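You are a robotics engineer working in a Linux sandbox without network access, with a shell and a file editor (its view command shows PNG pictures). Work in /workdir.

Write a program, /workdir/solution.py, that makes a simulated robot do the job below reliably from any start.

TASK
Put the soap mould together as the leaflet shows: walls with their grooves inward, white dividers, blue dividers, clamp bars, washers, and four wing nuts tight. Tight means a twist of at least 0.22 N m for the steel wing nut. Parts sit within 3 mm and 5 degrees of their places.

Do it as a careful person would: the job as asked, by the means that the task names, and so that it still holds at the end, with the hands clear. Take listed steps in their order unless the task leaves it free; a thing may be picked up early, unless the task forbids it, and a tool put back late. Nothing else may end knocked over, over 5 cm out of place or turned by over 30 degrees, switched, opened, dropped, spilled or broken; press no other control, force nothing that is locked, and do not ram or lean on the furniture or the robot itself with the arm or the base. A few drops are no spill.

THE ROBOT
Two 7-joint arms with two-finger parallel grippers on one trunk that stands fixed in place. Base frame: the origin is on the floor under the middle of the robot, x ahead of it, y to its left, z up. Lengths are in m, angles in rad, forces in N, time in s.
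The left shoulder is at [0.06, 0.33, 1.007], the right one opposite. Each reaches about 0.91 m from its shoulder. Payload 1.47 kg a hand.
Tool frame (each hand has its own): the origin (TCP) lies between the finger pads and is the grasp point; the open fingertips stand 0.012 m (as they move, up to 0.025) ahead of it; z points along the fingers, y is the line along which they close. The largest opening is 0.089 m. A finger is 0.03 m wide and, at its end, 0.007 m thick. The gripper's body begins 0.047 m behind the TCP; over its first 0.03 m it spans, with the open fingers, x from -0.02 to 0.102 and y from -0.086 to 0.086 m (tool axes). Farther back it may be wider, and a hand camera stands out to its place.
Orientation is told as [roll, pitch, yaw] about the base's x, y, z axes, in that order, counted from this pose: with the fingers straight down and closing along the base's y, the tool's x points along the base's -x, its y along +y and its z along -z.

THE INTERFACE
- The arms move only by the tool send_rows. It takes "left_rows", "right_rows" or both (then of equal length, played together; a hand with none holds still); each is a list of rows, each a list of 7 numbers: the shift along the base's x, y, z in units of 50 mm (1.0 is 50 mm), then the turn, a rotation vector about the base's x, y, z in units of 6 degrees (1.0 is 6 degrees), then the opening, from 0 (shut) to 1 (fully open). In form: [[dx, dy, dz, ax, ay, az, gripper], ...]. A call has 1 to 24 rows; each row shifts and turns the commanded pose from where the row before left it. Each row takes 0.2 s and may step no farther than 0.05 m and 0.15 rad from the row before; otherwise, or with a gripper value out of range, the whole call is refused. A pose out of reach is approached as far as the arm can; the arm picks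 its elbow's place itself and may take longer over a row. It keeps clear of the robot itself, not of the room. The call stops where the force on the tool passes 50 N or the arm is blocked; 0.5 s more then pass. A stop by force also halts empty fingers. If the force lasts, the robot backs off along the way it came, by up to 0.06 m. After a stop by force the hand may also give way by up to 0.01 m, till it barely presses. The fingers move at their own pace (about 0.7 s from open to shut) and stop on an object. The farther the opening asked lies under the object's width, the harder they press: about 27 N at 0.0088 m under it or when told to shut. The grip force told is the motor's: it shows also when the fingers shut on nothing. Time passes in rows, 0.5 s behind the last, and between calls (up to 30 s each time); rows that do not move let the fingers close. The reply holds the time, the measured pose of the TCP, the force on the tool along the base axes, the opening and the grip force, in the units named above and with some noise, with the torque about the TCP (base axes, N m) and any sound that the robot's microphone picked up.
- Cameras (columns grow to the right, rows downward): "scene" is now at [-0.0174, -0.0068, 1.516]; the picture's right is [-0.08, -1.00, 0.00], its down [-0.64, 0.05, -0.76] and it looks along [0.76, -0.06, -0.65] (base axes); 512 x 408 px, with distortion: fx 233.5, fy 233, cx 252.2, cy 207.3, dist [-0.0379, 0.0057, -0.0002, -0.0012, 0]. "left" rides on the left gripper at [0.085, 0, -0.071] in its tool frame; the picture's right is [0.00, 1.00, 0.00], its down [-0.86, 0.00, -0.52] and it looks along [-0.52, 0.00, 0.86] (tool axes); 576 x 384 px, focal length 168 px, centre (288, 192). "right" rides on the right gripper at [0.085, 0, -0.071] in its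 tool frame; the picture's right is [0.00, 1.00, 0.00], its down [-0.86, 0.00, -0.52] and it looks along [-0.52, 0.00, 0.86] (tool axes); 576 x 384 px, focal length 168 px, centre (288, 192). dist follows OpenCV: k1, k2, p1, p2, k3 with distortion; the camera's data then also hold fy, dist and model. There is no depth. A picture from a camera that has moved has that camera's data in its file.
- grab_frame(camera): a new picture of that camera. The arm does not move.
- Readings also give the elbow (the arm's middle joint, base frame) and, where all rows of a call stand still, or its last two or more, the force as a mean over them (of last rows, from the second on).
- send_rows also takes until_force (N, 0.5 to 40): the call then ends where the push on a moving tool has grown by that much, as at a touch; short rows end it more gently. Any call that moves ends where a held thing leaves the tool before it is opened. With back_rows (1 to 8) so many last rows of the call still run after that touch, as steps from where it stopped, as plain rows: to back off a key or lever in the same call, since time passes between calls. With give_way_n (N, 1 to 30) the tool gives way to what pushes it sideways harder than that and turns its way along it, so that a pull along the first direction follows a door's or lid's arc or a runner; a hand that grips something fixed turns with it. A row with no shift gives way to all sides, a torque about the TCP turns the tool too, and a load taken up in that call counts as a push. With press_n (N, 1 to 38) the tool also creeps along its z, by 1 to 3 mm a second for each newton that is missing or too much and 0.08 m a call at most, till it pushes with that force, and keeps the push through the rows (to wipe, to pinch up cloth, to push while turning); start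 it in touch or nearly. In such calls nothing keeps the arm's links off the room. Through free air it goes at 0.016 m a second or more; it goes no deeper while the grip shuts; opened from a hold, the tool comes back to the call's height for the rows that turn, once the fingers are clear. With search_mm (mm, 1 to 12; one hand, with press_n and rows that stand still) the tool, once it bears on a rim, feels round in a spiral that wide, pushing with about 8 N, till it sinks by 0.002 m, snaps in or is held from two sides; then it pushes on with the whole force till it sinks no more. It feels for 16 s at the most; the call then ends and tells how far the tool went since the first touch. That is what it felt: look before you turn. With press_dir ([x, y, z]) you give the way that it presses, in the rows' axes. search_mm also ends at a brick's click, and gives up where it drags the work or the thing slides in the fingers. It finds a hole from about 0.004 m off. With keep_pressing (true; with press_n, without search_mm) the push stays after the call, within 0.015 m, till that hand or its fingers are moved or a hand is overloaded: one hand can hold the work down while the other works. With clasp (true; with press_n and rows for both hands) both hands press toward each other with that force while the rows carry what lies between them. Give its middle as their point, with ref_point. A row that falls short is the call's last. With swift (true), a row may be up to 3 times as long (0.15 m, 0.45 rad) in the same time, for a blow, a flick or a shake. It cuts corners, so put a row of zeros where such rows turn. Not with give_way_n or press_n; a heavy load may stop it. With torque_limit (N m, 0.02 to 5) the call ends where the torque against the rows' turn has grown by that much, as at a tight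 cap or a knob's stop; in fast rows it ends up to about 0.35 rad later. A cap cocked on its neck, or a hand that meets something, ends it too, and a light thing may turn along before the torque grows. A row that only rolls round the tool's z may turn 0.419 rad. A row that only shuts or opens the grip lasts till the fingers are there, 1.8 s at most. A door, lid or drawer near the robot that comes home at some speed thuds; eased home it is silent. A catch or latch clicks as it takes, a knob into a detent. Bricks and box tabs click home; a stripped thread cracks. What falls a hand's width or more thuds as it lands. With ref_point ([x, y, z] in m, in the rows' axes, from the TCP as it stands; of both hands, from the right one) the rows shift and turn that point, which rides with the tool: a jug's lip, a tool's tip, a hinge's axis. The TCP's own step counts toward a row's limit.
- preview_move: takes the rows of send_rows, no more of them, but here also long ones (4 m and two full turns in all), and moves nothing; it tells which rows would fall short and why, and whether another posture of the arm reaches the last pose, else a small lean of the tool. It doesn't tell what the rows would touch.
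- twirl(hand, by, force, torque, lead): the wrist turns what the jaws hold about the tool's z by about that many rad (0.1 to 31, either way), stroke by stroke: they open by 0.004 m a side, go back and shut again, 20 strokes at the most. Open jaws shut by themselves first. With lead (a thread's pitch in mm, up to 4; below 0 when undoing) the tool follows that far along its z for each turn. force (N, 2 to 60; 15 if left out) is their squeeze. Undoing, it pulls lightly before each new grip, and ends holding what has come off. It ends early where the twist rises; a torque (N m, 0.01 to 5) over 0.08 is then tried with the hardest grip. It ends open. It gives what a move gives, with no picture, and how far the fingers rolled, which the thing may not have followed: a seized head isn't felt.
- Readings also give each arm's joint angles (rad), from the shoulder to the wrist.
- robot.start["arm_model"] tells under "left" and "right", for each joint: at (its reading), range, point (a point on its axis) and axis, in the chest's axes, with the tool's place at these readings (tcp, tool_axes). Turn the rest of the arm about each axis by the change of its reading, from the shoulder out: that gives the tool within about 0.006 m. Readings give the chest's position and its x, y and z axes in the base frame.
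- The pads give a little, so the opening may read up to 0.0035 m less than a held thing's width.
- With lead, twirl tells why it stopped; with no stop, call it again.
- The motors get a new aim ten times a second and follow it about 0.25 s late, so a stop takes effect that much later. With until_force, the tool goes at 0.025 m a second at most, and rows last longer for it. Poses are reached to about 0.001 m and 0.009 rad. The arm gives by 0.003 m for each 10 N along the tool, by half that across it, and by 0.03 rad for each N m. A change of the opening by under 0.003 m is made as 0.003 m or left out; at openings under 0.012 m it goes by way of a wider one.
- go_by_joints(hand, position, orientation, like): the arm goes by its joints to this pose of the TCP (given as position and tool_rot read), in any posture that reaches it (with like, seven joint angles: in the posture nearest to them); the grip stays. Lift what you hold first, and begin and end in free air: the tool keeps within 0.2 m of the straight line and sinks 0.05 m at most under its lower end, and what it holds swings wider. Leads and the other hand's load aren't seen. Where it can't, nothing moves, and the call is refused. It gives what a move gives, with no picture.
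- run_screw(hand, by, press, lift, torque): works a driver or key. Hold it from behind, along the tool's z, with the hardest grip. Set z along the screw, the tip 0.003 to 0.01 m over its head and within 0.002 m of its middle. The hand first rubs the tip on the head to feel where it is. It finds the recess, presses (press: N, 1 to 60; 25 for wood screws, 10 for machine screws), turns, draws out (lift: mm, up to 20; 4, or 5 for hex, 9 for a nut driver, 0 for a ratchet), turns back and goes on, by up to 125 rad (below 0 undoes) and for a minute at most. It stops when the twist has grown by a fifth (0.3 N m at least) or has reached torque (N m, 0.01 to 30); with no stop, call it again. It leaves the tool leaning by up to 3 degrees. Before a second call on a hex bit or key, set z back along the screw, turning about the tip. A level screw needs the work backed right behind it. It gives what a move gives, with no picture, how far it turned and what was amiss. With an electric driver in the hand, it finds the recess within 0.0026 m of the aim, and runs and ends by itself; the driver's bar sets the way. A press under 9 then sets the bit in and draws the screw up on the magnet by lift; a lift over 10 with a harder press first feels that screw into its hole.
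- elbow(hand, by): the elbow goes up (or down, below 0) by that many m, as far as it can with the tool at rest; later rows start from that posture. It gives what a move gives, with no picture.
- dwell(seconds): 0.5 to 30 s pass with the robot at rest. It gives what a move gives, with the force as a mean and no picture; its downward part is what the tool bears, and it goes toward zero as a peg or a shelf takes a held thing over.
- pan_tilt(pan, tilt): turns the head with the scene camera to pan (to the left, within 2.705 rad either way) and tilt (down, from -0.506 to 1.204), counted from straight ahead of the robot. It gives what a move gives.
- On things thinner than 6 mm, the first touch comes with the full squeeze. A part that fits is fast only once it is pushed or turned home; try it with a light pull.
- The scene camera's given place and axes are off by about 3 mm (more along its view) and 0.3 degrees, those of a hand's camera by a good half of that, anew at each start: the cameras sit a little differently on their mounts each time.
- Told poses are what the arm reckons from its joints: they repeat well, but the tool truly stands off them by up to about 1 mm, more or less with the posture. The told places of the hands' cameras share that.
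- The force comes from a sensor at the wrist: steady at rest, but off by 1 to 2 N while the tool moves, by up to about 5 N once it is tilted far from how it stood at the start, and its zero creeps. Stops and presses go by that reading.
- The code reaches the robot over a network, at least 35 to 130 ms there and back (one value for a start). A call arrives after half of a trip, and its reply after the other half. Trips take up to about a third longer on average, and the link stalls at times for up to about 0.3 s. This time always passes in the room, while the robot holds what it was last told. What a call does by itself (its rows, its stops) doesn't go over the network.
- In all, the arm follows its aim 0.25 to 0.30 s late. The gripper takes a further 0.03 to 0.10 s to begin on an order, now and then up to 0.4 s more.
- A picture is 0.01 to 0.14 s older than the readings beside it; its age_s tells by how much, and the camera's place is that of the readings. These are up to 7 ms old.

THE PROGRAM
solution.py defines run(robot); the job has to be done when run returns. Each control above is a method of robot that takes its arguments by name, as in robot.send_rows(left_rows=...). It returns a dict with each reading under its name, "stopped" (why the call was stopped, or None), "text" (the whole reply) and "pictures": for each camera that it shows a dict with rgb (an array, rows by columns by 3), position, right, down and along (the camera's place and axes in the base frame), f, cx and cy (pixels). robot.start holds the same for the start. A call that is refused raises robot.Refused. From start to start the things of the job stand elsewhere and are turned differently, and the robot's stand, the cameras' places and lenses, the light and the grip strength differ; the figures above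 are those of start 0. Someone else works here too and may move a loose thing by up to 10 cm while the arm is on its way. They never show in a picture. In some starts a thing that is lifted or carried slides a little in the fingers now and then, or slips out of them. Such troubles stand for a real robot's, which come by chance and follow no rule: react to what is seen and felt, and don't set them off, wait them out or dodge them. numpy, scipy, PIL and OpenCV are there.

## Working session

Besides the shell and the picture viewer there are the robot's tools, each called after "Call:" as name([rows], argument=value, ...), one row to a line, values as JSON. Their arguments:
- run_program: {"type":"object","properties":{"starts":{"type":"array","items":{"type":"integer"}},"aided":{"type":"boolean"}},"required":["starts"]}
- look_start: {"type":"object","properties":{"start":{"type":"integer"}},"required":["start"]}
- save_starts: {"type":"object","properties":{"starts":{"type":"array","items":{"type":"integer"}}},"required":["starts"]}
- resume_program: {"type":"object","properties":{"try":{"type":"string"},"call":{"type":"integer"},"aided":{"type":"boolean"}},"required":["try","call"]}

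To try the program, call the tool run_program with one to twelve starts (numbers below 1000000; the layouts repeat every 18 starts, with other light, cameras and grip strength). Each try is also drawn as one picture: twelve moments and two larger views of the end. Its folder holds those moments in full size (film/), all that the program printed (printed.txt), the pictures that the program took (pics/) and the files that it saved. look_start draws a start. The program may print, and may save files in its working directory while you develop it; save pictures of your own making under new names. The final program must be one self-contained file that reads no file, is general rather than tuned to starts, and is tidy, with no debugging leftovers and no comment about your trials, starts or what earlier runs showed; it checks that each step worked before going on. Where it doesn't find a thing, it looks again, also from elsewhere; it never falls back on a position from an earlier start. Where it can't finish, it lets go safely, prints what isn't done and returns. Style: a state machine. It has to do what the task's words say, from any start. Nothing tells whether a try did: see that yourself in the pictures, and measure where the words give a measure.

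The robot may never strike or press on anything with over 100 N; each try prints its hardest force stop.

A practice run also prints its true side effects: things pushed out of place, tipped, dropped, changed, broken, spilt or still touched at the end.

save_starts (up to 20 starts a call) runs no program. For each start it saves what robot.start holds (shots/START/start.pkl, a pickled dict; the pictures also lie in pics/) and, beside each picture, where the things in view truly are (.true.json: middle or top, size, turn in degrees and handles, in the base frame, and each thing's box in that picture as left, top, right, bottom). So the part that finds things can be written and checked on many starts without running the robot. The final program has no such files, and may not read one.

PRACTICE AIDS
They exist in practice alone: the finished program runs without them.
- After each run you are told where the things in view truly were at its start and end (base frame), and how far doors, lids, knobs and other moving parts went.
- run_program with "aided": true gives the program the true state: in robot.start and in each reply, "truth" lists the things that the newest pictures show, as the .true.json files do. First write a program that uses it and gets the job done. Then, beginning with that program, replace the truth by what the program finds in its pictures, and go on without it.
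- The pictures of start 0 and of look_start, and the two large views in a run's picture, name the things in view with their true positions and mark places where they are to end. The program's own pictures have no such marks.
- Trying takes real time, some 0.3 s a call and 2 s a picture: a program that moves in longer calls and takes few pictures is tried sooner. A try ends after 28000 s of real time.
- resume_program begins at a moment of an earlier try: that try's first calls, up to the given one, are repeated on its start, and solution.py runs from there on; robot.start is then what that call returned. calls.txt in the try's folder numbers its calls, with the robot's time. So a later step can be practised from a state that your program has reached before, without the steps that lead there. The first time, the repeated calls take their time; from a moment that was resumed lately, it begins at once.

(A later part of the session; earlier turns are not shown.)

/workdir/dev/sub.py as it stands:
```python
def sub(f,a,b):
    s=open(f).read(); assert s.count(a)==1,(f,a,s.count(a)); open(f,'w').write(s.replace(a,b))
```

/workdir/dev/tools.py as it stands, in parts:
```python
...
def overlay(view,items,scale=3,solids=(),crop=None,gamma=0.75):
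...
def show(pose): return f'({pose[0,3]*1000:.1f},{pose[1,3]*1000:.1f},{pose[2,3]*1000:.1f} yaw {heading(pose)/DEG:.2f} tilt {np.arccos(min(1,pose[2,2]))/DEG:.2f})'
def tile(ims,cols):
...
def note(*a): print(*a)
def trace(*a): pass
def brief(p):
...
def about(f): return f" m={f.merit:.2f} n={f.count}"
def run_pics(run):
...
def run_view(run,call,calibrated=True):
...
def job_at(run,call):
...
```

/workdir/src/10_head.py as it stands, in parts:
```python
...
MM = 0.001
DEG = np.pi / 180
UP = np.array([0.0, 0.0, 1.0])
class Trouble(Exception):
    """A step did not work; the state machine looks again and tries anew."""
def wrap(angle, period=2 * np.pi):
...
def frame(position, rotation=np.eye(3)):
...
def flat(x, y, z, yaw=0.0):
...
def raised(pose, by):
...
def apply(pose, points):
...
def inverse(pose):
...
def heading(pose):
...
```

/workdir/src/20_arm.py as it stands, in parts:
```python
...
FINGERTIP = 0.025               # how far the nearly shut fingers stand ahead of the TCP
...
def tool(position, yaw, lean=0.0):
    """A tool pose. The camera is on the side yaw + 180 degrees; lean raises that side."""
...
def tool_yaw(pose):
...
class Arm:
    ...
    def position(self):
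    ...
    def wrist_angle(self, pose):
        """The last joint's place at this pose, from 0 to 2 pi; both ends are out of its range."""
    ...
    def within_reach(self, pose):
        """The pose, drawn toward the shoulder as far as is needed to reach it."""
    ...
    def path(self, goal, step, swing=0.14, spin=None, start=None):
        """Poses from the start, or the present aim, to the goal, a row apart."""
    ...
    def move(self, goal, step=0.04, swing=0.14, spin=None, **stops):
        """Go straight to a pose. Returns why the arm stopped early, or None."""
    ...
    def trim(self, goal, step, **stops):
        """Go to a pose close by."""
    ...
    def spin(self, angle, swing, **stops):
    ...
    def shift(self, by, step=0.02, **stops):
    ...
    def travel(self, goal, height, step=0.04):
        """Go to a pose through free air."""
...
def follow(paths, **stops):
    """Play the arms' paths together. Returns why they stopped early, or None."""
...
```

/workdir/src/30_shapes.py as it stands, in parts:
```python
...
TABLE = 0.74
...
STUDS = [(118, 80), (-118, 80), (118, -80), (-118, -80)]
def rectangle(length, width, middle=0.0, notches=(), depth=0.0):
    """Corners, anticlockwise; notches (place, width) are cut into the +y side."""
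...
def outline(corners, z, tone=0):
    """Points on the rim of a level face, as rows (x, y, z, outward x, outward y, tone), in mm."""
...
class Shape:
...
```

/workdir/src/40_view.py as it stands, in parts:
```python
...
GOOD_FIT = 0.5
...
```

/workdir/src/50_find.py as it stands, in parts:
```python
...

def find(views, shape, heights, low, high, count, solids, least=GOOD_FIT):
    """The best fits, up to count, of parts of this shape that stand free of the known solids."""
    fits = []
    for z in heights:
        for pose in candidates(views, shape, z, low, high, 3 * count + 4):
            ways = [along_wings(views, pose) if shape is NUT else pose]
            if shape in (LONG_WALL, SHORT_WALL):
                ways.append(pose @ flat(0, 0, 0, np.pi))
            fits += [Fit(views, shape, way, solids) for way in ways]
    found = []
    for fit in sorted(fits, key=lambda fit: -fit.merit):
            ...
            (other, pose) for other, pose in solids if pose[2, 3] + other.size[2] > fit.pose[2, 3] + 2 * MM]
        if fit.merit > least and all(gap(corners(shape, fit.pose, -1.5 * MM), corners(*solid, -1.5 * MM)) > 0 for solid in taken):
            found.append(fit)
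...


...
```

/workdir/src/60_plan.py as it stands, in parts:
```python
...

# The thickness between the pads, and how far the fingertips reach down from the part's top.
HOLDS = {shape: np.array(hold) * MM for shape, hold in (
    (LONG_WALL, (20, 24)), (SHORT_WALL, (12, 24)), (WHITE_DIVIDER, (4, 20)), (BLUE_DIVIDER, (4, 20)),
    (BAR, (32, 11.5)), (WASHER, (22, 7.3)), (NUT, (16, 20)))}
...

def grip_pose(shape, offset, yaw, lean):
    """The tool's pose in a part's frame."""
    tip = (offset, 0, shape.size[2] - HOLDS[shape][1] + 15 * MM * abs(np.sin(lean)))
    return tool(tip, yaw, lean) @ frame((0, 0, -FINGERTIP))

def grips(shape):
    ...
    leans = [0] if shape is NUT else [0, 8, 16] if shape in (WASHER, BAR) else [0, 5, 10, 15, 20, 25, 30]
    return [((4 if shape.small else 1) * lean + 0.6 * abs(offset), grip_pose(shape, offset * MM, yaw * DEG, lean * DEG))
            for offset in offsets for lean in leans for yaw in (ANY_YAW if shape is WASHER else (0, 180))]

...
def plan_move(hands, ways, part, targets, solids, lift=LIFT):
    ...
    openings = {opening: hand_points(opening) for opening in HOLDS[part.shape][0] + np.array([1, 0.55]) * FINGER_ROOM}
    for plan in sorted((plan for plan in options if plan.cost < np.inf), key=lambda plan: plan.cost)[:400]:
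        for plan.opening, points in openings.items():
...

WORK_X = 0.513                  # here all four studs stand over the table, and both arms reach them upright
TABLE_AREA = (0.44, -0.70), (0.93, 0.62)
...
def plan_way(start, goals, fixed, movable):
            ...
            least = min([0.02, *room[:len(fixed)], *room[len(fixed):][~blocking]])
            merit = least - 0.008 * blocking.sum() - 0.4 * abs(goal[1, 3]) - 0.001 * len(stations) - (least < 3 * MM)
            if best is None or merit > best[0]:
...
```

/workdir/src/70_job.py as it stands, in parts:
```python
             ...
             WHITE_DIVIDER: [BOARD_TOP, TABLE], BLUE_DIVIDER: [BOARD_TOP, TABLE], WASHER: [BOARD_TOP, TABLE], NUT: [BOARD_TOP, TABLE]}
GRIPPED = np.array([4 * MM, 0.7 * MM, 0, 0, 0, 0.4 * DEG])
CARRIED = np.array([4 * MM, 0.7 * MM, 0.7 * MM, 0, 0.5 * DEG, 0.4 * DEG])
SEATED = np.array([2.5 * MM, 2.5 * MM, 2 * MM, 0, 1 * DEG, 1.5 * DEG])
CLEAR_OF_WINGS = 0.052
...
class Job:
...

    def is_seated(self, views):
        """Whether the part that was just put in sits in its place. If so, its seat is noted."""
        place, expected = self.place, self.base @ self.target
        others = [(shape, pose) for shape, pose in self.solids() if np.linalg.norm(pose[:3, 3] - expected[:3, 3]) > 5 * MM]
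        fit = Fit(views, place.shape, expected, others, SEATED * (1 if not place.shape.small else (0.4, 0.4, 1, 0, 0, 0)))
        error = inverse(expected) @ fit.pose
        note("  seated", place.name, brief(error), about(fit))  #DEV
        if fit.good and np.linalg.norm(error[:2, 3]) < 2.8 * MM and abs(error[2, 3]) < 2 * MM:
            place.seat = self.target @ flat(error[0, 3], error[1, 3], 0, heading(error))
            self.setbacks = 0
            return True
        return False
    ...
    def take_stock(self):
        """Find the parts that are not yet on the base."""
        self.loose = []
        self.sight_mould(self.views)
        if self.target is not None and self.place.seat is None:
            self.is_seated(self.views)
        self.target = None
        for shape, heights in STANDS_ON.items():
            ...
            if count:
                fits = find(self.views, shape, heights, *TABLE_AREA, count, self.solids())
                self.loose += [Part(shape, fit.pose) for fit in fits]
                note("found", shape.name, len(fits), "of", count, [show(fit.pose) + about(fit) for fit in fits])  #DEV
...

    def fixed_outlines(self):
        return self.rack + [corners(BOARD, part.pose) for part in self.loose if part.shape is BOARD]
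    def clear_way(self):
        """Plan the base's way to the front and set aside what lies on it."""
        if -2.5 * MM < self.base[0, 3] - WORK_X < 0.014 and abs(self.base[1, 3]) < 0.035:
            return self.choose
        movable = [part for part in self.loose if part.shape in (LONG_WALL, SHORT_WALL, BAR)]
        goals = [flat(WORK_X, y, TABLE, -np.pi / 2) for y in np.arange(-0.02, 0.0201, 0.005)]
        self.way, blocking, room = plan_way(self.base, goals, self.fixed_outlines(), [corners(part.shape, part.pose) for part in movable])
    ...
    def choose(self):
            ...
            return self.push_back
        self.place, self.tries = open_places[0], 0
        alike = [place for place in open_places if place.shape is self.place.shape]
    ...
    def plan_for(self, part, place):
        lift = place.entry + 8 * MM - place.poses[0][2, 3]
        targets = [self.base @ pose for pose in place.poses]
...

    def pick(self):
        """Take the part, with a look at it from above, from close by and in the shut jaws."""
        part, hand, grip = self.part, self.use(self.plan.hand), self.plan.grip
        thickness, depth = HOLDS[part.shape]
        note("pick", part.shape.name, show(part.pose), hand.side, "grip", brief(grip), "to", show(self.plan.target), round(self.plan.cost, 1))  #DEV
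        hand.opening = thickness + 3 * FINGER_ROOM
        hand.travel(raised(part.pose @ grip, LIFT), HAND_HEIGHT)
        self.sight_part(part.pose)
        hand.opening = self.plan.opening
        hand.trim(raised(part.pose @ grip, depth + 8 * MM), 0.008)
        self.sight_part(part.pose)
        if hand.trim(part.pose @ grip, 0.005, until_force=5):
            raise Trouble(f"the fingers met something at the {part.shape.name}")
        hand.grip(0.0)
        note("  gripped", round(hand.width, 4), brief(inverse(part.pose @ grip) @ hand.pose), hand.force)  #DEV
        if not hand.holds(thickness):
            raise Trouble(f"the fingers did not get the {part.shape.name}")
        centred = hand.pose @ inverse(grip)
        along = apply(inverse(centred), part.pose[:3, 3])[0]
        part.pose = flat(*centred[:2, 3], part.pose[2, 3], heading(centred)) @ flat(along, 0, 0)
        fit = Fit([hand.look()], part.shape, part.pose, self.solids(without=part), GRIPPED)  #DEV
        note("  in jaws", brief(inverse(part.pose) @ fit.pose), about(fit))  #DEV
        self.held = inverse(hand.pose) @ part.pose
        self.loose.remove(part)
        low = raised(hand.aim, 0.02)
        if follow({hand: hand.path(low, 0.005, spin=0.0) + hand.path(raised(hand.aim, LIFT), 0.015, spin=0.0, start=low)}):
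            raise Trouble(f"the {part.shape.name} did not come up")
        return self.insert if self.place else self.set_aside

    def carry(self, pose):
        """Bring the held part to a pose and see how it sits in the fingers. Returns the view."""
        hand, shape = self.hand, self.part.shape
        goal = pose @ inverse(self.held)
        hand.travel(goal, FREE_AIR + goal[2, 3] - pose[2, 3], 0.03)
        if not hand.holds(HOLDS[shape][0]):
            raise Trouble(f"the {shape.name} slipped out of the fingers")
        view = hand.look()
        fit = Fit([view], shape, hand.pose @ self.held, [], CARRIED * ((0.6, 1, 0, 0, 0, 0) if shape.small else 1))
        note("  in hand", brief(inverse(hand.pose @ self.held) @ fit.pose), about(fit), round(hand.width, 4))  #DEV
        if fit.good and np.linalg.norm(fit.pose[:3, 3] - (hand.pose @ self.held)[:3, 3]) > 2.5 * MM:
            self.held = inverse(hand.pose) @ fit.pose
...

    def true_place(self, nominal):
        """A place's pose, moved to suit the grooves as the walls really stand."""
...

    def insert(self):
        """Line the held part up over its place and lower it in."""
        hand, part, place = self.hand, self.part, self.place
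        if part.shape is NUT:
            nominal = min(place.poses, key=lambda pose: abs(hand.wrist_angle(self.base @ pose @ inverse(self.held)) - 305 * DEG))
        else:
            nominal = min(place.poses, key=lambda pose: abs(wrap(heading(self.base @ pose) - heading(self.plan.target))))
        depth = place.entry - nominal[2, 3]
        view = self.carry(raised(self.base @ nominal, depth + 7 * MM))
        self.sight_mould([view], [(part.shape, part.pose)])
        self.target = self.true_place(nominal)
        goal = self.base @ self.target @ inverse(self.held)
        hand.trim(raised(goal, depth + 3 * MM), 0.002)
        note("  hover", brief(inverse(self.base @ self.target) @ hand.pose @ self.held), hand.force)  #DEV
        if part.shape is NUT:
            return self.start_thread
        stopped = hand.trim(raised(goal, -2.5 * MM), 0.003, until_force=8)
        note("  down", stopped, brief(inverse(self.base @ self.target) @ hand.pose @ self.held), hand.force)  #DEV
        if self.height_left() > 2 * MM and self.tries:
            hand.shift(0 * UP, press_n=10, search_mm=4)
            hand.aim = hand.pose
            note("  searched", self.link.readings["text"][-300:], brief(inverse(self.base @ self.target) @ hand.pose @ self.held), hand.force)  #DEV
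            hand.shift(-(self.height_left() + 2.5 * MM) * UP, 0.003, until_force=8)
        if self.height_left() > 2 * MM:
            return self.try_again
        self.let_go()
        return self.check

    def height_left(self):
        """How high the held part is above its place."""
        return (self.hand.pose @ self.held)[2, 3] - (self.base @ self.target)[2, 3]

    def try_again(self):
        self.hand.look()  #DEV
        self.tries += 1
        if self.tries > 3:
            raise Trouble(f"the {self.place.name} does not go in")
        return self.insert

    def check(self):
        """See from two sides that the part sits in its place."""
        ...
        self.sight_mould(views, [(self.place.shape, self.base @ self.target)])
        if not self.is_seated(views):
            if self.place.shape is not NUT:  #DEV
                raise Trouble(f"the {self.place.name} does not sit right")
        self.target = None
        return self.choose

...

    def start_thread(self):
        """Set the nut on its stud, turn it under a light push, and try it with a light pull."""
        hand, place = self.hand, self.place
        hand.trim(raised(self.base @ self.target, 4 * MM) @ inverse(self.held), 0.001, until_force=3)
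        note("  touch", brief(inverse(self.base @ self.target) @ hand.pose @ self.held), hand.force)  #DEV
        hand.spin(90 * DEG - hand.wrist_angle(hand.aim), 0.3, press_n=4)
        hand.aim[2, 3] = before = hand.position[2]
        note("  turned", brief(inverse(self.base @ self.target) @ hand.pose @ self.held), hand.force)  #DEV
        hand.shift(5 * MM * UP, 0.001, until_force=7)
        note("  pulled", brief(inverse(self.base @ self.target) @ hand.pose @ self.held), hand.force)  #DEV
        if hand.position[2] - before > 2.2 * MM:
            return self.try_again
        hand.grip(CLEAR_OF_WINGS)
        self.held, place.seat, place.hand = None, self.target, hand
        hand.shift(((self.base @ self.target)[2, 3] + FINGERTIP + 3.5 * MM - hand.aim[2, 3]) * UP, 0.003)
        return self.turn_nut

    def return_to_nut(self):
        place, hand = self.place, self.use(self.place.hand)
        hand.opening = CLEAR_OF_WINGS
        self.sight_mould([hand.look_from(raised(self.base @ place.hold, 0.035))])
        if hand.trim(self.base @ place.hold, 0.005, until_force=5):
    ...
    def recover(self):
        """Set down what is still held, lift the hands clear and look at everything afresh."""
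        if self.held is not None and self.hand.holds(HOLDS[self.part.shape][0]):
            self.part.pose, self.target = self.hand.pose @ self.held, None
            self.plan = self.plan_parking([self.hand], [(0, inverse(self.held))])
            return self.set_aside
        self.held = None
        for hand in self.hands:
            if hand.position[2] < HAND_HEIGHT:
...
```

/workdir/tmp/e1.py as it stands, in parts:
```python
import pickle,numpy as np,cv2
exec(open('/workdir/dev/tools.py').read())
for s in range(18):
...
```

```bash
cd /workdir && W=150 ./lg 017_start40 900 | sed -n '/^\[862 /,/^\[868 /p'; W=150 ./lg 017_start40 900 | sed -n '/^\[481 /,/^\[492 /p'; grep "found short" runs/017_start40/log.txt | cut -c1-200; echo; W=210 ./lg 017_start39 900 | sed -n '/^\[795 /,$p' | grep -v untwist | cut -c1-200 | head -60
```

```text
[862 1745s] pick washer (481.6,525.1,748.0 0.00) left grip <0.0,0.0,26.7 r 173.9,46.6,0.00> to (428.6,-121.4,819.1 -90.95) 0.5
[864 1747s]   seen <2.0,6.4,0.0 r 0.0,0.0,-0.00>  m=0.97 n=36
[866 1749s]   seen <1.8,0.5,0.0 r 0.0,0.0,0.00>  m=0.97 n=36
[868 1752s]   gripped 0.0 <-0.2,0.1,0.4 r -0.1,-0.1,0.00> [0.2, 0.4, -0.2]
[49 88s] found short wall 2 of 2 ['(741.9,269.8,740.0 179.52) m=0.76 n=422', '(753.8,356.0,740.0 -175.60) m=0.70 n=319']
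[217 438s] found short wall 2 of 2 ['(753.5,356.1,740.0 -175.33) m=0.72 n=316', '(480.4,508.0,740.0 -89.70) m=0.72 n=200']
[277 559s] found short wall 2 of 2 ['(753.9,355.9,740.0 -175.71) m=0.71 n=326', '(539.8,507.9,740.0 90.58) m=0.63 n=304']
[335 675s] found short wall 2 of 2 ['(753.8,356.6,740.0 -175.65) m=0.63 n=270', '(479.9,507.8,740.0 90.27) m=0.60 n=194']
[379 770s] found short wall 2 of 2 ['(753.6,355.9,740.0 -175.63) m=0.71 n=312', '(540.3,511.0,740.0 90.22) m=0.61 n=242']
[425 870s] found short wall 2 of 2 ['(753.5,356.2,740.0 -175.38) m=0.69 n=320', '(479.7,511.2,740.0 90.34) m=0.64 n=198']
[469 965s] found short wall 1 of 2 ['(753.7,355.8,740.0 -175.37) m=0.66 n=330']
[518 1069s] found short wall 1 of 1 ['(540.7,511.2,740.0 90.07) m=0.55 n=245']

[795 1396s]   pulled <2.6,-2.1,8.7 r -0.2,0.3,139.27> [4.4, 0.5, 0.0]
[807 1423s]   stop: stopped in row 1 (right hand): the force on the tool passed its limit at 50 N (the readings are from after the stop); the commanded pose is now the measured one
[807 1423s] TROUBLE the fingers did not get the near left wing nut
[836 1457s] survey (520.7,-9.4,740.0 -90.88) m=0.70 n=3913
[836 1457s] mould (520.7,-9.4,740.0 -90.87) moved <0.0,-0.0,0.0 r 0.0,0.0,0.00>  m=0.70 n=3906
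[838 1468s] mould (520.9,-9.6,740.0 -90.76) moved <0.2,0.2,0.0 r 0.0,0.0,0.12>  m=0.73 n=330
[841 1472s]    twist far right wing nut 0.57 1980 0.0155
[845 1476s]        [0.57, 0.35, 0.28, 0.3, 0.22]
[846 1478s]    twist far right wing nut 0.59 1983 0.0155
[850 1482s]        [0.59, 0.53, 0.46, 0.44, 0.32]
[854 1487s] mould (521.0,-9.1,740.0 -90.91) moved <-0.5,0.0,0.0 r 0.0,0.0,-0.15>  m=0.80 n=390
[857 1491s]    twist far left wing nut 0.29 2035 0.0155
[858 1492s]    twist far left wing nut 0.48 2038 0.0155
[862 1497s]        [0.48, 0.46, 0.4, 0.3, 0.32]
[866 1503s] mould (521.4,-9.2,740.0 -90.80) moved <0.1,0.4,0.0 r 0.0,0.0,0.11>  m=0.83 n=467
[869 1508s]    twist near right wing nut 0.4 1989 0.0155
[873 1512s]        [0.4, 0.44, 0.3, 0.23, 0.21]
[874 1513s]    twist near right wing nut 0.45 1992 0.0155
[878 1517s]        [0.45, 0.42, 0.43, 0.44, 0.24]
[882 1526s] mould (521.6,-9.4,740.0 -90.84) moved <0.1,0.2,0.0 r 0.0,0.0,-0.04>  m=0.57 n=337
[926 1637s]   stop: stopped in row 3 (right hand): the torque grew by the amount asked; the commanded pose is now the measured one
[927 1638s]    twist near left wing nut 0.26 2177 0.0152
[928 1639s]    twist near left wing nut 0.27 2180 0.0152
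[929 1640s]    twist near left wing nut 0.26 2183 0.0152
[930 1642s]    twist near left wing nut 0.31 2186 0.0152
[931 1643s]        [0.31, 0.23]
[932 1644s]    twist near left wing nut 0.46 2189 0.0155
[936 1648s]        [0.46, 0.41, 0.31, 0.31, 0.15]
[937 1650s]    twist near left wing nut 0.39 2191 0.0155
[941 1654s]        [0.39, 0.31, 0.22, 0.33, 0.32]
[942 1655s]    twist near left wing nut 0.43 2195 0.0155
[946 1659s]        [0.43, 0.45, 0.45, 0.22, 0.35]
[952 1667s] mould (521.5,-9.7,740.0 -90.65) moved <0.3,-0.1,0.0 r 0.0,0.0,0.19>  m=0.72 n=1224
[952 1667s]   seated near left wing nut <-0.5,0.1,1.2 r 0.0,0.0,0.00>  m=0.80 n=88
[954 1671s] mould (521.1,-9.4,740.0 -90.60) moved <-0.2,-0.4,0.0 r 0.0,0.0,0.05>  m=0.73 n=408
[957 1676s]    twist near left wing nut 0.46 2197 0.0155
[961 1680s]        [0.46, 0.51, 0.48, 0.45, 0.27]
[963 1683s] way back ['(741.9,-46.7,740.0 -89.55)', '(521.1,-9.4,740.0 -90.60)'] 0.02
[968 1693s] mould (519.8,-9.5,740.0 -90.57) moved <0.1,-1.3,0.0 r 0.0,0.0,0.02>  m=0.72 n=683
[972 1698s] mould (520.1,-9.7,740.0 -90.64) moved <0.1,0.3,0.0 r 0.0,0.0,-0.07>  m=0.64 n=1277
[976 1713s] slid None [-4.7, 1.2, -1.5] [-3.8, 0.8, 0.6]
[981 1720s] mould (740.4,-45.4,740.0 -89.67) moved <-0.0,2.5,0.0 r 0.0,0.0,0.12>  m=0.70 n=676
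```

```bash
cd /workdir && cat > /tmp/tr.py <<'E'
import sys,re
run,a,b,side=sys.argv[1],int(sys.argv[2]),int(sys.argv[3]),sys.argv[4]
for l in open(f'runs/{run}/trace.txt'):
    n=int(l.split()[0])
    if a<=n<=b:
        head,text=l.split('=>',1)
        keep=[re.sub(side+'_','',p.strip()) for p in text.split('|') if re.match(rf'\s*({side}_(position|tool_rot|contact_force|ft_torque|width)|stopped|heard)',p)]
        print(head.replace(side+'_rows','r').replace('send_rows',''),' '.join(k.split(':',1)[1].strip()[:60] for k in keep))
E
python /tmp/tr.py 017_start39 792 810 right
```

```text
792  {'r': 2}  [0.4432, 0.1102, 0.8693] [0.0, 0.007, -0.016] [0.6, 0.0, 0.8] [0.01, 0.08, 0.01] 0.0159
793  {'r': 10, 'until_force': 3}  [0.4419, 0.1096, 0.8638] [0.0, 0.01, -0.016] [0.4, -0.4, 1.2] [0.08, 0.09, 0.01] 0.0152 the force on the tool changed by as much as was asked; the c
794  {'r': 13, 'press_n': 4}  [0.4452, 0.1086, 0.8638] [0.002, 0.011, 2.414] [1.4, -0.8, 5.2] [-0.05, -0.01, 0.02] 0.0152
795  {'r': 6, 'until_force': 7}  [0.4449, 0.1083, 0.864] [0.005, 0.009, 2.415] [4.4, 0.5, 0.0] [0.07, -0.03, 0.0] 0.0152
796  {'r': 1}  [0.4449, 0.1083, 0.8638] [0.005, 0.009, 2.415] [0.7, -0.3, 1.1] [0.06, 0.1, 0.0] 0.0525
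797  {'r': 5}  [0.443, 0.1091, 0.853] [0.005, 0.009, 2.424] [0.7, -0.1, 1.1] [0.04, 0.11, 0.01] 0.0525
798  {'r': 8}  [0.4432, 0.1096, 0.8533] [0.004, 0.004, -0.712] [0.3, -0.1, 1.0] [0.03, 0.05, 0.01] 0.0525
799  {'r': 1}  [0.4435, 0.1101, 0.8556] [0.007, 0.002, -0.714] [0.8, 0.0, 3.5] [0.04, 0.13, 0.02] 0.0148
800  {'r': 23, 'torque_limit': 0.16}  [0.4442, 0.1097, 0.8549] [0.0, 0.007, 2.419] [2.8, 0.7, 2.5] [0.01, 0.09, 0.04] 0.0148
801  {'r': 1}  [0.4428, 0.1098, 0.8535] [0.0, 0.007, 2.419] [0.8, -0.1, 1.1] [0.03, 0.11, 0.01] 0.0522
802  {'r': 8}  [0.4426, 0.1097, 0.8528] [0.0, 0.003, -0.723] [0.8, 0.0, 0.9] [0.01, 0.12, 0.01] 0.0522
803  {'r': 1}  [0.443, 0.11, 0.8548] [0.002, 0.004, -0.717] [-0.2, -1.1, 4.2] [-0.01, 0.13, 0.01] 0.0148
804  {'r': 23, 'torque_limit': 0.16}  [0.444, 0.1094, 0.8544] [0.0, 0.007, 2.421] [3.6, 0.3, 2.8] [0.02, 0.1, 0.05] 0.0148
805  {'r': 1}  [0.443, 0.1094, 0.8532] [0.0, 0.007, 2.421] [0.6, -0.3, 0.9] [0.05, 0.09, 0.01] 0.0522
806  {'r': 8}  [0.4422, 0.1095, 0.8535] [0.0, 0.005, -0.715] [0.7, -0.3, 1.1] [0.05, 0.11, 0.0] 0.0522
807  {'r': 1}  [0.4431, 0.1099, 0.8546] [0.004, 0.005, -0.717] [0.8, 0.0, 2.6] [0.03, 0.09, 0.01] 0.0192 the force on the tool passed its limit at 50 N (the readings
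808  {'r': 1}  [0.443, 0.1096, 0.8536] [0.004, 0.005, -0.717] [0.8, -0.1, 1.0] [0.02, 0.11, 0.01] 0.0326
809  {'r': 4}  [0.4428, 0.1094, 0.9002] [0.004, 0.005, -0.717] [0.7, -0.1, 0.9] [0.03, 0.11, 0.0] 0.0326
810  {'r': 19}  [0.4498, -0.4612, 0.9686] [-0.007, -0.001, 3.14] [0.7, -0.1, 1.0] [0.03, 0.1, 0.01] 0.0888
```

```bash
cd /workdir && cat > /tmp/v.py <<'E'
exec(open('/workdir/dev/tools.py').read())
import re
r='runs/017_start39'; P=[n for n,_,_ in run_pics(r)]
STUDDED=Shape("base",(296,208,18.6),outline(rectangle(296,208),18.6)+[row for x,y in STUDS for row in circle(x,y,99,7.6,tone=1)],("wood","steel"),(BASE.boxes/MM).tolist())
ONLY=Shape("base",(296,208,18.6),[row for x,y in STUDS for row in circle(x,y,99,7.6)],("steel",),(BASE.boxes/MM).tolist())
for l in open(r+'/log.txt'):
    m=re.match(r'\[(\d+) \d+s\]\s+seated (.*?)<',l)
    if m and int(m[1])<430:
        c=int(m[1]); i=P.index(c); V=[run_view(r,P[i-1]),run_view(r,c)]; J=job_at(r,c)
        f=Fit(V,BASE,J.base,J.solids(),search=False); g=Fit(V,ONLY,J.base,J.solids())
        print(c,V[0].side[0],show(J.base),'| base',show(f.pose)[:28],about(f),'| studs',show(g.pose)[:28],about(g))
v=run_view(r,P[P.index(222)-1]); w=run_view(r,353)
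cv2.imwrite('/tmp/a.png',tile([overlay(v,[],2)[:700,150:1000],overlay(w,[(ONLY,job_at(r,353).base)],4)[350:1050,720:1570]],2))
E
python /tmp/v.py | sed 's/tilt 0.00//g'
```

```text
119 l (518.2,-11.2,740.0 yaw -91.25 ) | base (518.3,-11.3,740.0 yaw -91.2  m=0.84 n=233 | studs (518.7,-11.0,740.0 yaw -91.3  m=0.66 n=90
138 l (518.4,-10.9,740.0 yaw -91.36 ) | base (519.4,-10.8,740.0 yaw -91.2  m=0.60 n=259 | studs (519.0,-10.4,740.0 yaw -91.2  m=0.60 n=104
196 l (518.3,-10.4,740.0 yaw -91.34 ) | base (519.2,-10.6,740.0 yaw -91.2  m=0.56 n=196 | studs (518.4,-11.1,740.0 yaw -91.2  m=0.56 n=98
214 l (518.0,-10.6,740.0 yaw -91.27 ) | base (518.3,-11.2,740.0 yaw -91.3  m=0.32 n=162 | studs (518.8,-10.3,740.0 yaw -91.2  m=0.49 n=130
233 r (519.1,-10.7,740.0 yaw -91.14 ) | base (520.5,-11.5,740.0 yaw -91.1  m=0.39 n=164 | studs (519.6,-10.6,740.0 yaw -91.1  m=0.38 n=108
251 r (519.0,-10.8,740.0 yaw -91.15 ) | base (520.0,-11.7,740.0 yaw -91.2  m=0.34 n=171 | studs (519.8,-10.7,740.0 yaw -91.2  m=0.42 n=90
269 r (519.5,-10.8,740.0 yaw -91.10 ) | base (520.4,-11.6,740.0 yaw -91.1  m=0.36 n=168 | studs (519.6,-10.6,740.0 yaw -91.1  m=0.37 n=109
287 r (520.2,-10.6,740.0 yaw -91.28 ) | base (520.0,-11.2,740.0 yaw -91.1  m=0.35 n=146 | studs (520.1,-10.4,740.0 yaw -91.2  m=0.44 n=111
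305 r (520.8,-10.8,740.0 yaw -91.15 ) | base (520.6,-11.7,740.0 yaw -91.2  m=0.33 n=149 | studs (520.1,-10.9,740.0 yaw -91.3  m=0.51 n=74
324 r (521.0,-11.0,740.0 yaw -91.11 ) | base (519.7,-11.9,740.0 yaw -91.1  m=0.30 n=106 | studs (519.4,-11.0,740.0 yaw -91.3  m=0.49 n=134
342 r (521.0,-11.1,740.0 yaw -91.09 ) | base (521.3,-11.4,740.0 yaw -91.1  m=0.24 n=93 | studs (520.5,-11.2,740.0 yaw -91.0  m=0.33 n=102
366 l (519.1,-10.3,740.0 yaw -91.30 ) | base (519.6,-11.0,740.0 yaw -91.3  m=0.40 n=70 | studs (515.8,-12.6,740.0 yaw -89.9  m=0.32 n=95
384 l (519.7,-11.0,740.0 yaw -91.12 ) | base (520.0,-11.4,740.0 yaw -91.1  m=0.37 n=91 | studs (518.8,-10.4,740.0 yaw -91.3  m=0.52 n=126
402 l (520.2,-10.4,740.0 yaw -91.23 ) | base (518.8,-10.9,740.0 yaw -91.1  m=0.32 n=90 | studs (518.5,-10.5,740.0 yaw -91.1  m=0.63 n=90
420 l (520.4,-10.8,740.0 yaw -91.16 ) | base (519.2,-11.2,740.0 yaw -91.1  m=0.46 n=83 | studs (519.3,-11.0,740.0 yaw -91.1  m=0.66 n=90
```

View /tmp/a.png

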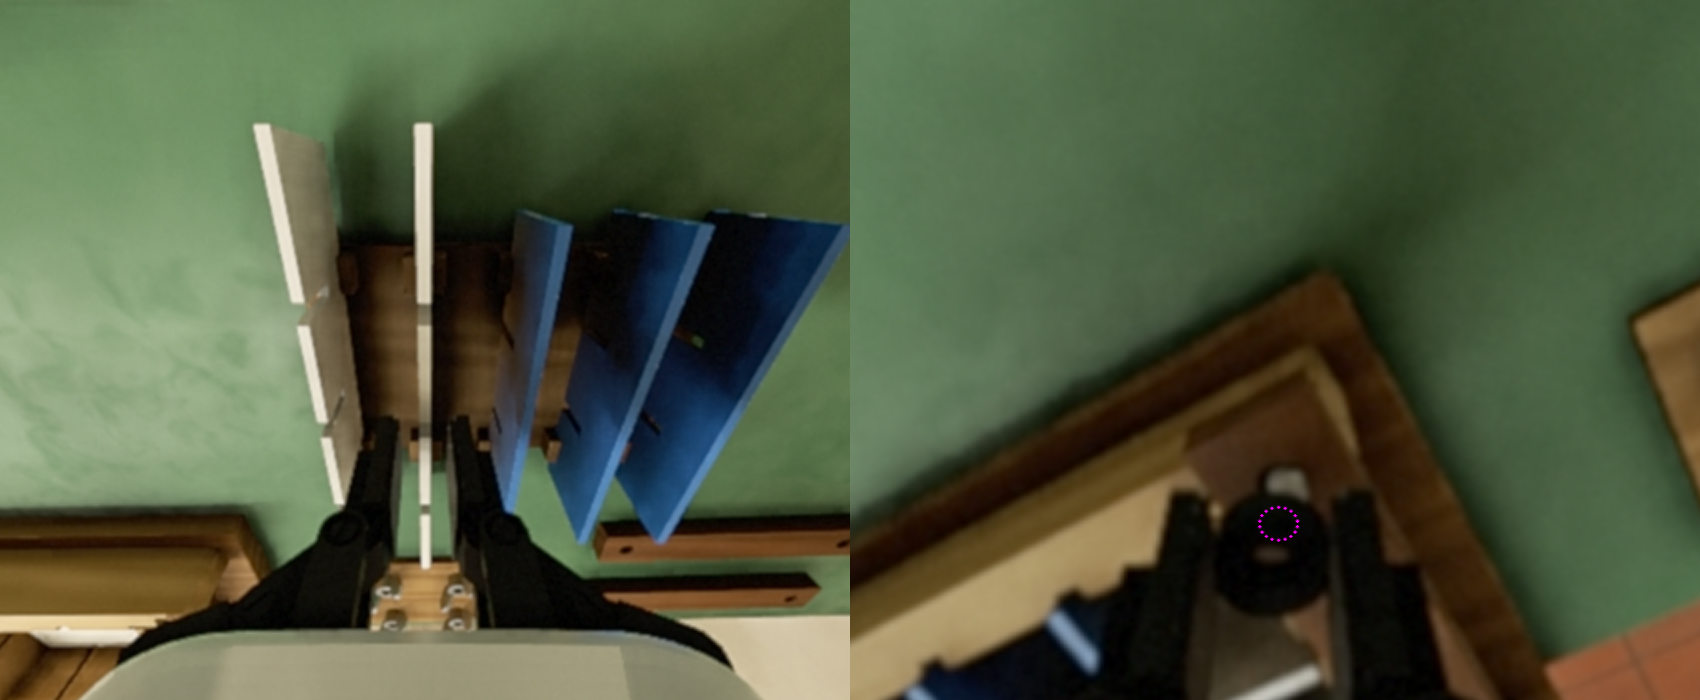

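```bash
cd /workdir && cat > /tmp/e.py <<'E'
exec(open('dev/sub.py').read())
P='src/60_plan.py'; J='src/70_job.py'; F='src/50_find.py'
sub(P,'''# The thickness between the pads, and how far the fingertips reach down from the part's top.
HOLDS = {shape: np.array(hold) * MM for shape, hold in (
    (LONG_WALL, (20, 24)), (SHORT_WALL, (12, 24)), (WHITE_DIVIDER, (4, 20)), (BLUE_DIVIDER, (4, 20)),''',
'''# The thickness between the pads, and how far at most the fingertips reach down from the part's top.
HOLDS = {shape: np.array(hold) * MM for shape, hold in (
    (LONG_WALL, (20, 33)), (SHORT_WALL, (12, 33)), (WHITE_DIVIDER, (4, 31)), (BLUE_DIVIDER, (4, 31)),''')
sub(P,'''def grip_pose(shape, offset, yaw, lean):
    """The tool's pose in a part's frame."""
    tip = (offset, 0, shape.size[2] - HOLDS[shape][1] + 15 * MM * abs(np.sin(lean)))''','''def grip_pose(shape, offset, yaw, lean, shallower=0.0):
    """The tool's pose in a part's frame."""
    tip = (offset, 0, shape.size[2] - HOLDS[shape][1] + shallower + 15 * MM * abs(np.sin(lean)))''')
sub(P,'''    return [((4 if shape.small else 1) * lean + 0.6 * abs(offset), grip_pose(shape, offset * MM, yaw * DEG, lean * DEG))
            for offset in offsets for lean in leans for yaw in (ANY_YAW if shape is WASHER else (0, 180))]''',
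'''    shallows = [0, 11] if HOLDS[shape][1] > 0.03 else [0]
    return [((4 if shape.small else 1) * lean + 0.6 * abs(offset) + shallower,
             grip_pose(shape, offset * MM, yaw * DEG, lean * DEG, shallower * MM))
            for offset, lean, shallower, yaw in itertools.product(offsets, leans, shallows, ANY_YAW if shape is WASHER else (0, 180))]''')
sub(P,"key=lambda plan: plan.cost)[:400]:","key=lambda plan: plan.cost)[:700]:")
sub(P,"WORK_X = 0.513                  # here all four studs stand over the table, and both arms reach them upright",
      "WORK = (0.523, -0.01)           # here the base stands firmly on the table, and both arms reach all its studs upright")
sub(P,"0.4 * abs(goal[1, 3])","0.4 * abs(goal[1, 3] - WORK[1])")
sub(J,"if -2.5 * MM < self.base[0, 3] - WORK_X < 0.014 and abs(self.base[1, 3]) < 0.035:","if -5 * MM < self.base[0, 3] - WORK[0] < 0.012 and abs(self.base[1, 3] - WORK[1]) < 0.035:")
sub(J,"goals = [flat(WORK_X, y, TABLE, -np.pi / 2) for y in np.arange(-0.02, 0.0201, 0.005)]","goals = [flat(WORK[0], y, TABLE, -np.pi / 2) for y in np.arange(-0.025, 0.0201, 0.005)]")
sub(J,'''GRIPPED = np.array([4 * MM, 0.7 * MM, 0, 0, 0, 0.4 * DEG])
CARRIED = np.array([4 * MM, 0.7 * MM, 0.7 * MM, 0, 0.5 * DEG, 0.4 * DEG])
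''','''SAG = 0.02                      # room under a carried part, which may slide down in the fingers
FEEL_AROUND = np.array([(0, 0), (1.7, 0), (-1.7, 0), (0.8, 1.4), (-0.8, -1.4), (-0.8, 1.4), (0.8, -1.4), (3.2, 0), (-3.2, 0)]) * MM
''')
s=open(J).read()
a=s.index('    def pick(self):'); b=s.index('    def true_place(')
s=s[:a]+'''    def pick(self):
        """Take the part, with a look at it from above and one from close by."""
        part, hand, grip = self.part, self.use(self.plan.hand), self.plan.grip
        thickness, depth = HOLDS[part.shape]
        note("pick", part.shape.name, show(part.pose), hand.side, "grip", brief(grip), "to", show(self.plan.target), round(self.plan.cost, 1), self.plan.opening)  #DEV
        hand.opening = thickness + 3 * FINGER_ROOM
        hand.travel(hand.within_reach(raised(part.pose @ grip, depth + 0.05)), HAND_HEIGHT)
        self.sight_part(part.pose)
        hand.opening = self.plan.opening
        hand.trim(raised(part.pose @ grip, depth + 8 * MM), 0.008)
        self.sight_part(part.pose)
        if hand.trim(part.pose @ grip, 0.005, until_force=5):
            raise Trouble(f"the fingers met something at the {part.shape.name}")
        hand.grip(0.0)
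        note("  gripped", round(hand.width, 4), brief(inverse(part.pose @ grip) @ hand.pose), hand.force)  #DEV
        if not hand.holds(thickness):
            raise Trouble(f"the fingers did not get the {part.shape.name}")
        centred = hand.pose @ inverse(grip)
        along = apply(inverse(centred), part.pose[:3, 3])[0]
        part.pose = flat(*centred[:2, 3], part.pose[2, 3], heading(centred)) @ flat(along, 0, 0)
        self.held = inverse(hand.pose) @ part.pose
        self.loose.remove(part)
        low = raised(hand.aim, 0.02)
        if follow({hand: hand.path(low, 0.005, spin=0.0) + hand.path(raised(hand.aim, LIFT), 0.015, spin=0.0, start=low)}):
            raise Trouble(f"the {part.shape.name} did not come up")
        return self.insert if self.place else self.set_aside

    def carry(self, pose):
        """Bring the held part to a pose in free air."""
        goal = pose @ inverse(self.held)
        self.hand.travel(goal, FREE_AIR + goal[2, 3] - pose[2, 3], 0.03)
        self.feel_held()

    def feel_held(self):
        if not self.hand.holds(HOLDS[self.part.shape][0]):
            raise Trouble(f"the {self.part.shape.name} slipped out of the fingers")

    def let_go(self):
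        self.hand.grip(self.plan.opening)
        self.held = None
        self.hand.rise()
        self.hand.opening = 0.06

    def set_down(self, pose):
        hand = self.hand
        self.carry(raised(pose, 0.045))
        stopped = hand.trim(raised(pose, -4 * MM) @ inverse(self.held), 0.004, until_force=9)
        note("  set down", stopped, brief(inverse(pose) @ hand.pose @ self.held), hand.force)  #DEV
        self.let_go()
        self.loose.append(self.part)
        self.sight_part(pose)

    def set_aside(self):
        self.set_down(self.plan.target)
        return self.survey if self.setbacks else self.clear_way

'''+s[b:]
a=s.index('    def insert(self):'); b=s.index('    def check(self):')
s=s[:a]+'''    def insert(self):
        """Line the held part up over its place."""
        hand, part, place = self.hand, self.part, self.place
        if part.shape is NUT:
            nominal = min(place.poses, key=lambda pose: abs(hand.wrist_angle(self.base @ pose @ inverse(self.held)) - 305 * DEG))
        else:
            nominal = min(place.poses, key=lambda pose: abs(wrap(heading(self.base @ pose) - heading(self.plan.target))))
        self.carry(raised(self.base @ nominal, place.entry - nominal[2, 3] + (0.012 if part.shape.small else SAG)))
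        self.sight_mould([hand.look()], [(part.shape, hand.pose @ self.held)])
        self.target, self.tries = self.true_place(nominal), 0
        return self.start_thread if part.shape is NUT else self.lower

    def touch_down(self, height, step, force):
        """Lower the held part toward a height over its place; after a miss, a little to one side. Returns the height reached."""
        hand, place = self.hand, self.base @ self.target
        if self.tries == len(FEEL_AROUND):
            raise Trouble(f"the {self.place.name} does not go in")
        goal = place @ flat(*FEEL_AROUND[self.tries], height) @ inverse(self.held)
        if self.tries:
            hand.shift(5 * MM * UP)
        hand.move(frame((*goal[:2, 3], hand.aim[2, 3]), goal[:3, :3]))
        note("  hover", brief(inverse(place) @ hand.pose @ self.held), hand.force)  #DEV
        stopped = hand.trim(goal, step, until_force=force)
        note("  down", stopped, brief(inverse(place) @ hand.pose @ self.held), hand.force)  #DEV
        self.tries += 1
        self.feel_held()
        return (hand.pose @ self.held)[2, 3] - place[2, 3]

    def lower(self):
        """Lower the part in. It is home if it stops well under the rims that it could have landed on."""
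        if self.touch_down(-2.5 * MM, 0.003, 7) > min(0.023, 0.62 * (self.place.entry - self.target[2, 3])):
            return self.lower
        self.hand.look()  #DEV
        self.let_go()
        return self.check

'''+s[b:]
s=s.replace('''        if not self.is_seated(views):
            if self.place.shape is not NUT:  #DEV
                raise Trouble(f"the {self.place.name} does not sit right")
        self.target = None
''','''        if not self.is_seated(views, self.place, self.target) and self.place.shape is not NUT:
            raise Trouble(f"the {self.place.name} does not sit right")
        for place in self.places:       # the parts shift in their play as others go in
            if place.seat is not None and not place.shape.small and place is not self.place:
                self.is_seated(views, place, place.seat)
        self.target, self.setbacks = None, 0
''')
s=s.replace('''    def is_seated(self, views):
        """Whether the part that was just put in sits in its place. If so, its seat is noted."""
        place, expected = self.place, self.base @ self.target
''','''    def is_seated(self, views, place, seat):
        """Whether a part sits in this place, at about this seat. If so, its true seat is noted."""
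        expected = self.base @ seat
''')
s=s.replace('''        note("  seated", place.name, brief(error), about(fit))  #DEV''','''        note("  seated", place.name, brief(error), about(fit)) if place is self.place else None  #DEV''')
s=s.replace('''            place.seat = self.target @ flat(error[0, 3], error[1, 3], 0, heading(error))
            self.setbacks = 0
''','''            place.seat = seat @ flat(error[0, 3], error[1, 3], 0, heading(error))
''')
s=s.replace("            self.is_seated(self.views)\n","            self.is_seated(self.views, self.place, self.target)\n")
a=s.index('    def start_thread(self):'); b=s.index('    def return_to_nut(self):')
s=s[:a]+'''    def start_thread(self):
        """Set the nut on its stud, turn it under a light push, and try it with a light pull."""
        hand, place = self.hand, self.place
        height = self.touch_down(4 * MM, 0.0015, 3)
        if 9.7 * MM < height < 11.8 * MM and self.tries < 4:     # it stands on the stud's end
            return self.start_thread
        hand.spin(90 * DEG - hand.wrist_angle(hand.aim), 0.3, press_n=4)
        before = hand.position[2]
        note("  turned", brief(inverse(self.base @ self.target) @ hand.pose @ self.held), hand.force)  #DEV
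        hand.shift(8 * MM * UP, 0.001, until_force=7)
        note("  pulled", brief(inverse(self.base @ self.target) @ hand.pose @ self.held), hand.force)  #DEV
        hand.aim = hand.pose
        if hand.position[2] - before > 2.5 * MM:
            return self.start_thread
        hand.grip(CLEAR_OF_WINGS)
        self.held, place.seat, place.hand = None, self.target, hand
        hand.aim = hand.pose
        hand.trim(tool(apply(self.base @ self.target, (FINGERTIP + 3.5 * MM) * UP), tool_yaw(hand.aim)), 0.003)
        return self.turn_nut

'''+s[b:]
s=s.replace('''        if self.held is not None and self.hand.holds(HOLDS[self.part.shape][0]):
            self.part.pose, self.target = self.hand.pose @ self.held, None
            self.plan = self.plan_parking([self.hand], [(0, inverse(self.held))])
            return self.set_aside
        self.held = None
''','''        if self.held is not None and self.hand.holds(HOLDS[self.part.shape][0]):
            self.target = None
            self.set_down(self.part.pose)
        self.held = None
''').replace("Set down what is still held, lift","Put back what is still held, lift")
s=s.replace("self.place, self.tries = open_places[0], 0","self.place = open_places[0]")
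s=s.replace('''        self.loose = []
        self.sight_mould(self.views)
''','''        known, self.loose = self.loose, []
        self.sight_mould(self.views)
''')
s=s.replace('''                fits = find(self.views, shape, heights, *TABLE_AREA, count, self.solids())
''','''                guesses = [pose for z in heights for pose in candidates(self.views, shape, z, *TABLE_AREA, 3 * count + 4)]
                guesses = [pose for pose in guesses if not shape.small or (pose[2, 3] > TABLE) == self.over_board(pose)]
                fits = find(self.views, shape, guesses + [part.pose for part in known if part.shape is shape], count, self.solids())
''')
s=s.replace('''    def fixed_outlines(self):''','''    def over_board(self, pose):
        return any(np.all(np.abs(apply(inverse(part.pose), pose[:3, 3])[:2]) < BOARD.size[:2] / 2) for part in self.loose if part.shape is BOARD)

    def fixed_outlines(self):''')
s=s.replace("lift = place.entry + 8 * MM - place.poses[0][2, 3]","lift = place.entry - place.poses[0][2, 3] + (0.012 if part.shape.small else SAG)")
open(J,'w').write(s)
sub(F,'''def find(views, shape, heights, low, high, count, solids, least=GOOD_FIT):
    """The best fits, up to count, of parts of this shape that stand free of the known solids."""
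    fits = []
    for z in heights:
        for pose in candidates(views, shape, z, low, high, 3 * count + 4):
            ways = [along_wings(views, pose) if shape is NUT else pose]
            if shape in (LONG_WALL, SHORT_WALL):
                ways.append(pose @ flat(0, 0, 0, np.pi))
            fits += [Fit(views, shape, way, solids) for way in ways]
''','''def find(views, shape, guesses, count, solids):
    """The best fits, up to count, of parts of this shape that stand free of the known solids."""
    fits = []
    for pose in guesses:
        ways = [along_wings(views, pose) if shape is NUT else pose]
        if shape in (LONG_WALL, SHORT_WALL):
            ways.append(pose @ flat(0, 0, 0, np.pi))
        fits += [Fit(views, shape, way, solids) for way in ways]
''')
sub(F,"if fit.merit > least and all(","if fit.good and all(")
E
python /tmp/e.py && python build.py dev && grep -h "found board" runs/01[67]*/log.txt | cut -c1-150 | sort | uniq | awk '{print $5,$7,$11,$12,$16,$17}' | sort | uniq -c | sort -rn | head -20; grep -h "found board" runs/01[67]*/log.txt | grep -v "2 of 2" | head
```

```text
1416 lines
      2 2 2 n=551', '(534.3,-239.4,740.0  
      1 2 2 n=617', '(518.5,257.6,740.0  
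      1 2 2 n=611', '(518.8,257.9,740.0  
      1 2 2 n=610', '(612.5,362.2,740.0  
      1 2 2 n=610', '(612.4,362.2,740.0  
      1 2 2 n=608', '(612.3,362.1,740.0  
      1 2 2 n=607', '(543.6,302.9,740.0  
      1 2 2 n=601', '(553.0,345.8,740.0  
      1 2 2 n=598', '(518.6,258.0,740.0  
      1 2 2 n=592', '(574.6,-327.4,740.0  
      1 2 2 n=591', '(552.9,345.7,740.0  
      1 2 2 n=591', '(543.6,303.5,740.0  
      1 2 2 n=590', '(547.9,-317.3,740.0  
      1 2 2 n=590', '(506.6,-288.9,740.0  
      1 2 2 n=589', '(547.9,-317.5,740.0  
      1 2 2 n=588', '(547.9,-317.7,740.0  
      1 2 2 n=587', '(553.0,345.9,740.0  
      1 2 2 n=586', '(552.8,345.8,740.0  
      1 2 2 n=585', '(506.5,-289.0,740.0  
      1 2 2 n=584', '(574.5,-327.2,740.0  
```

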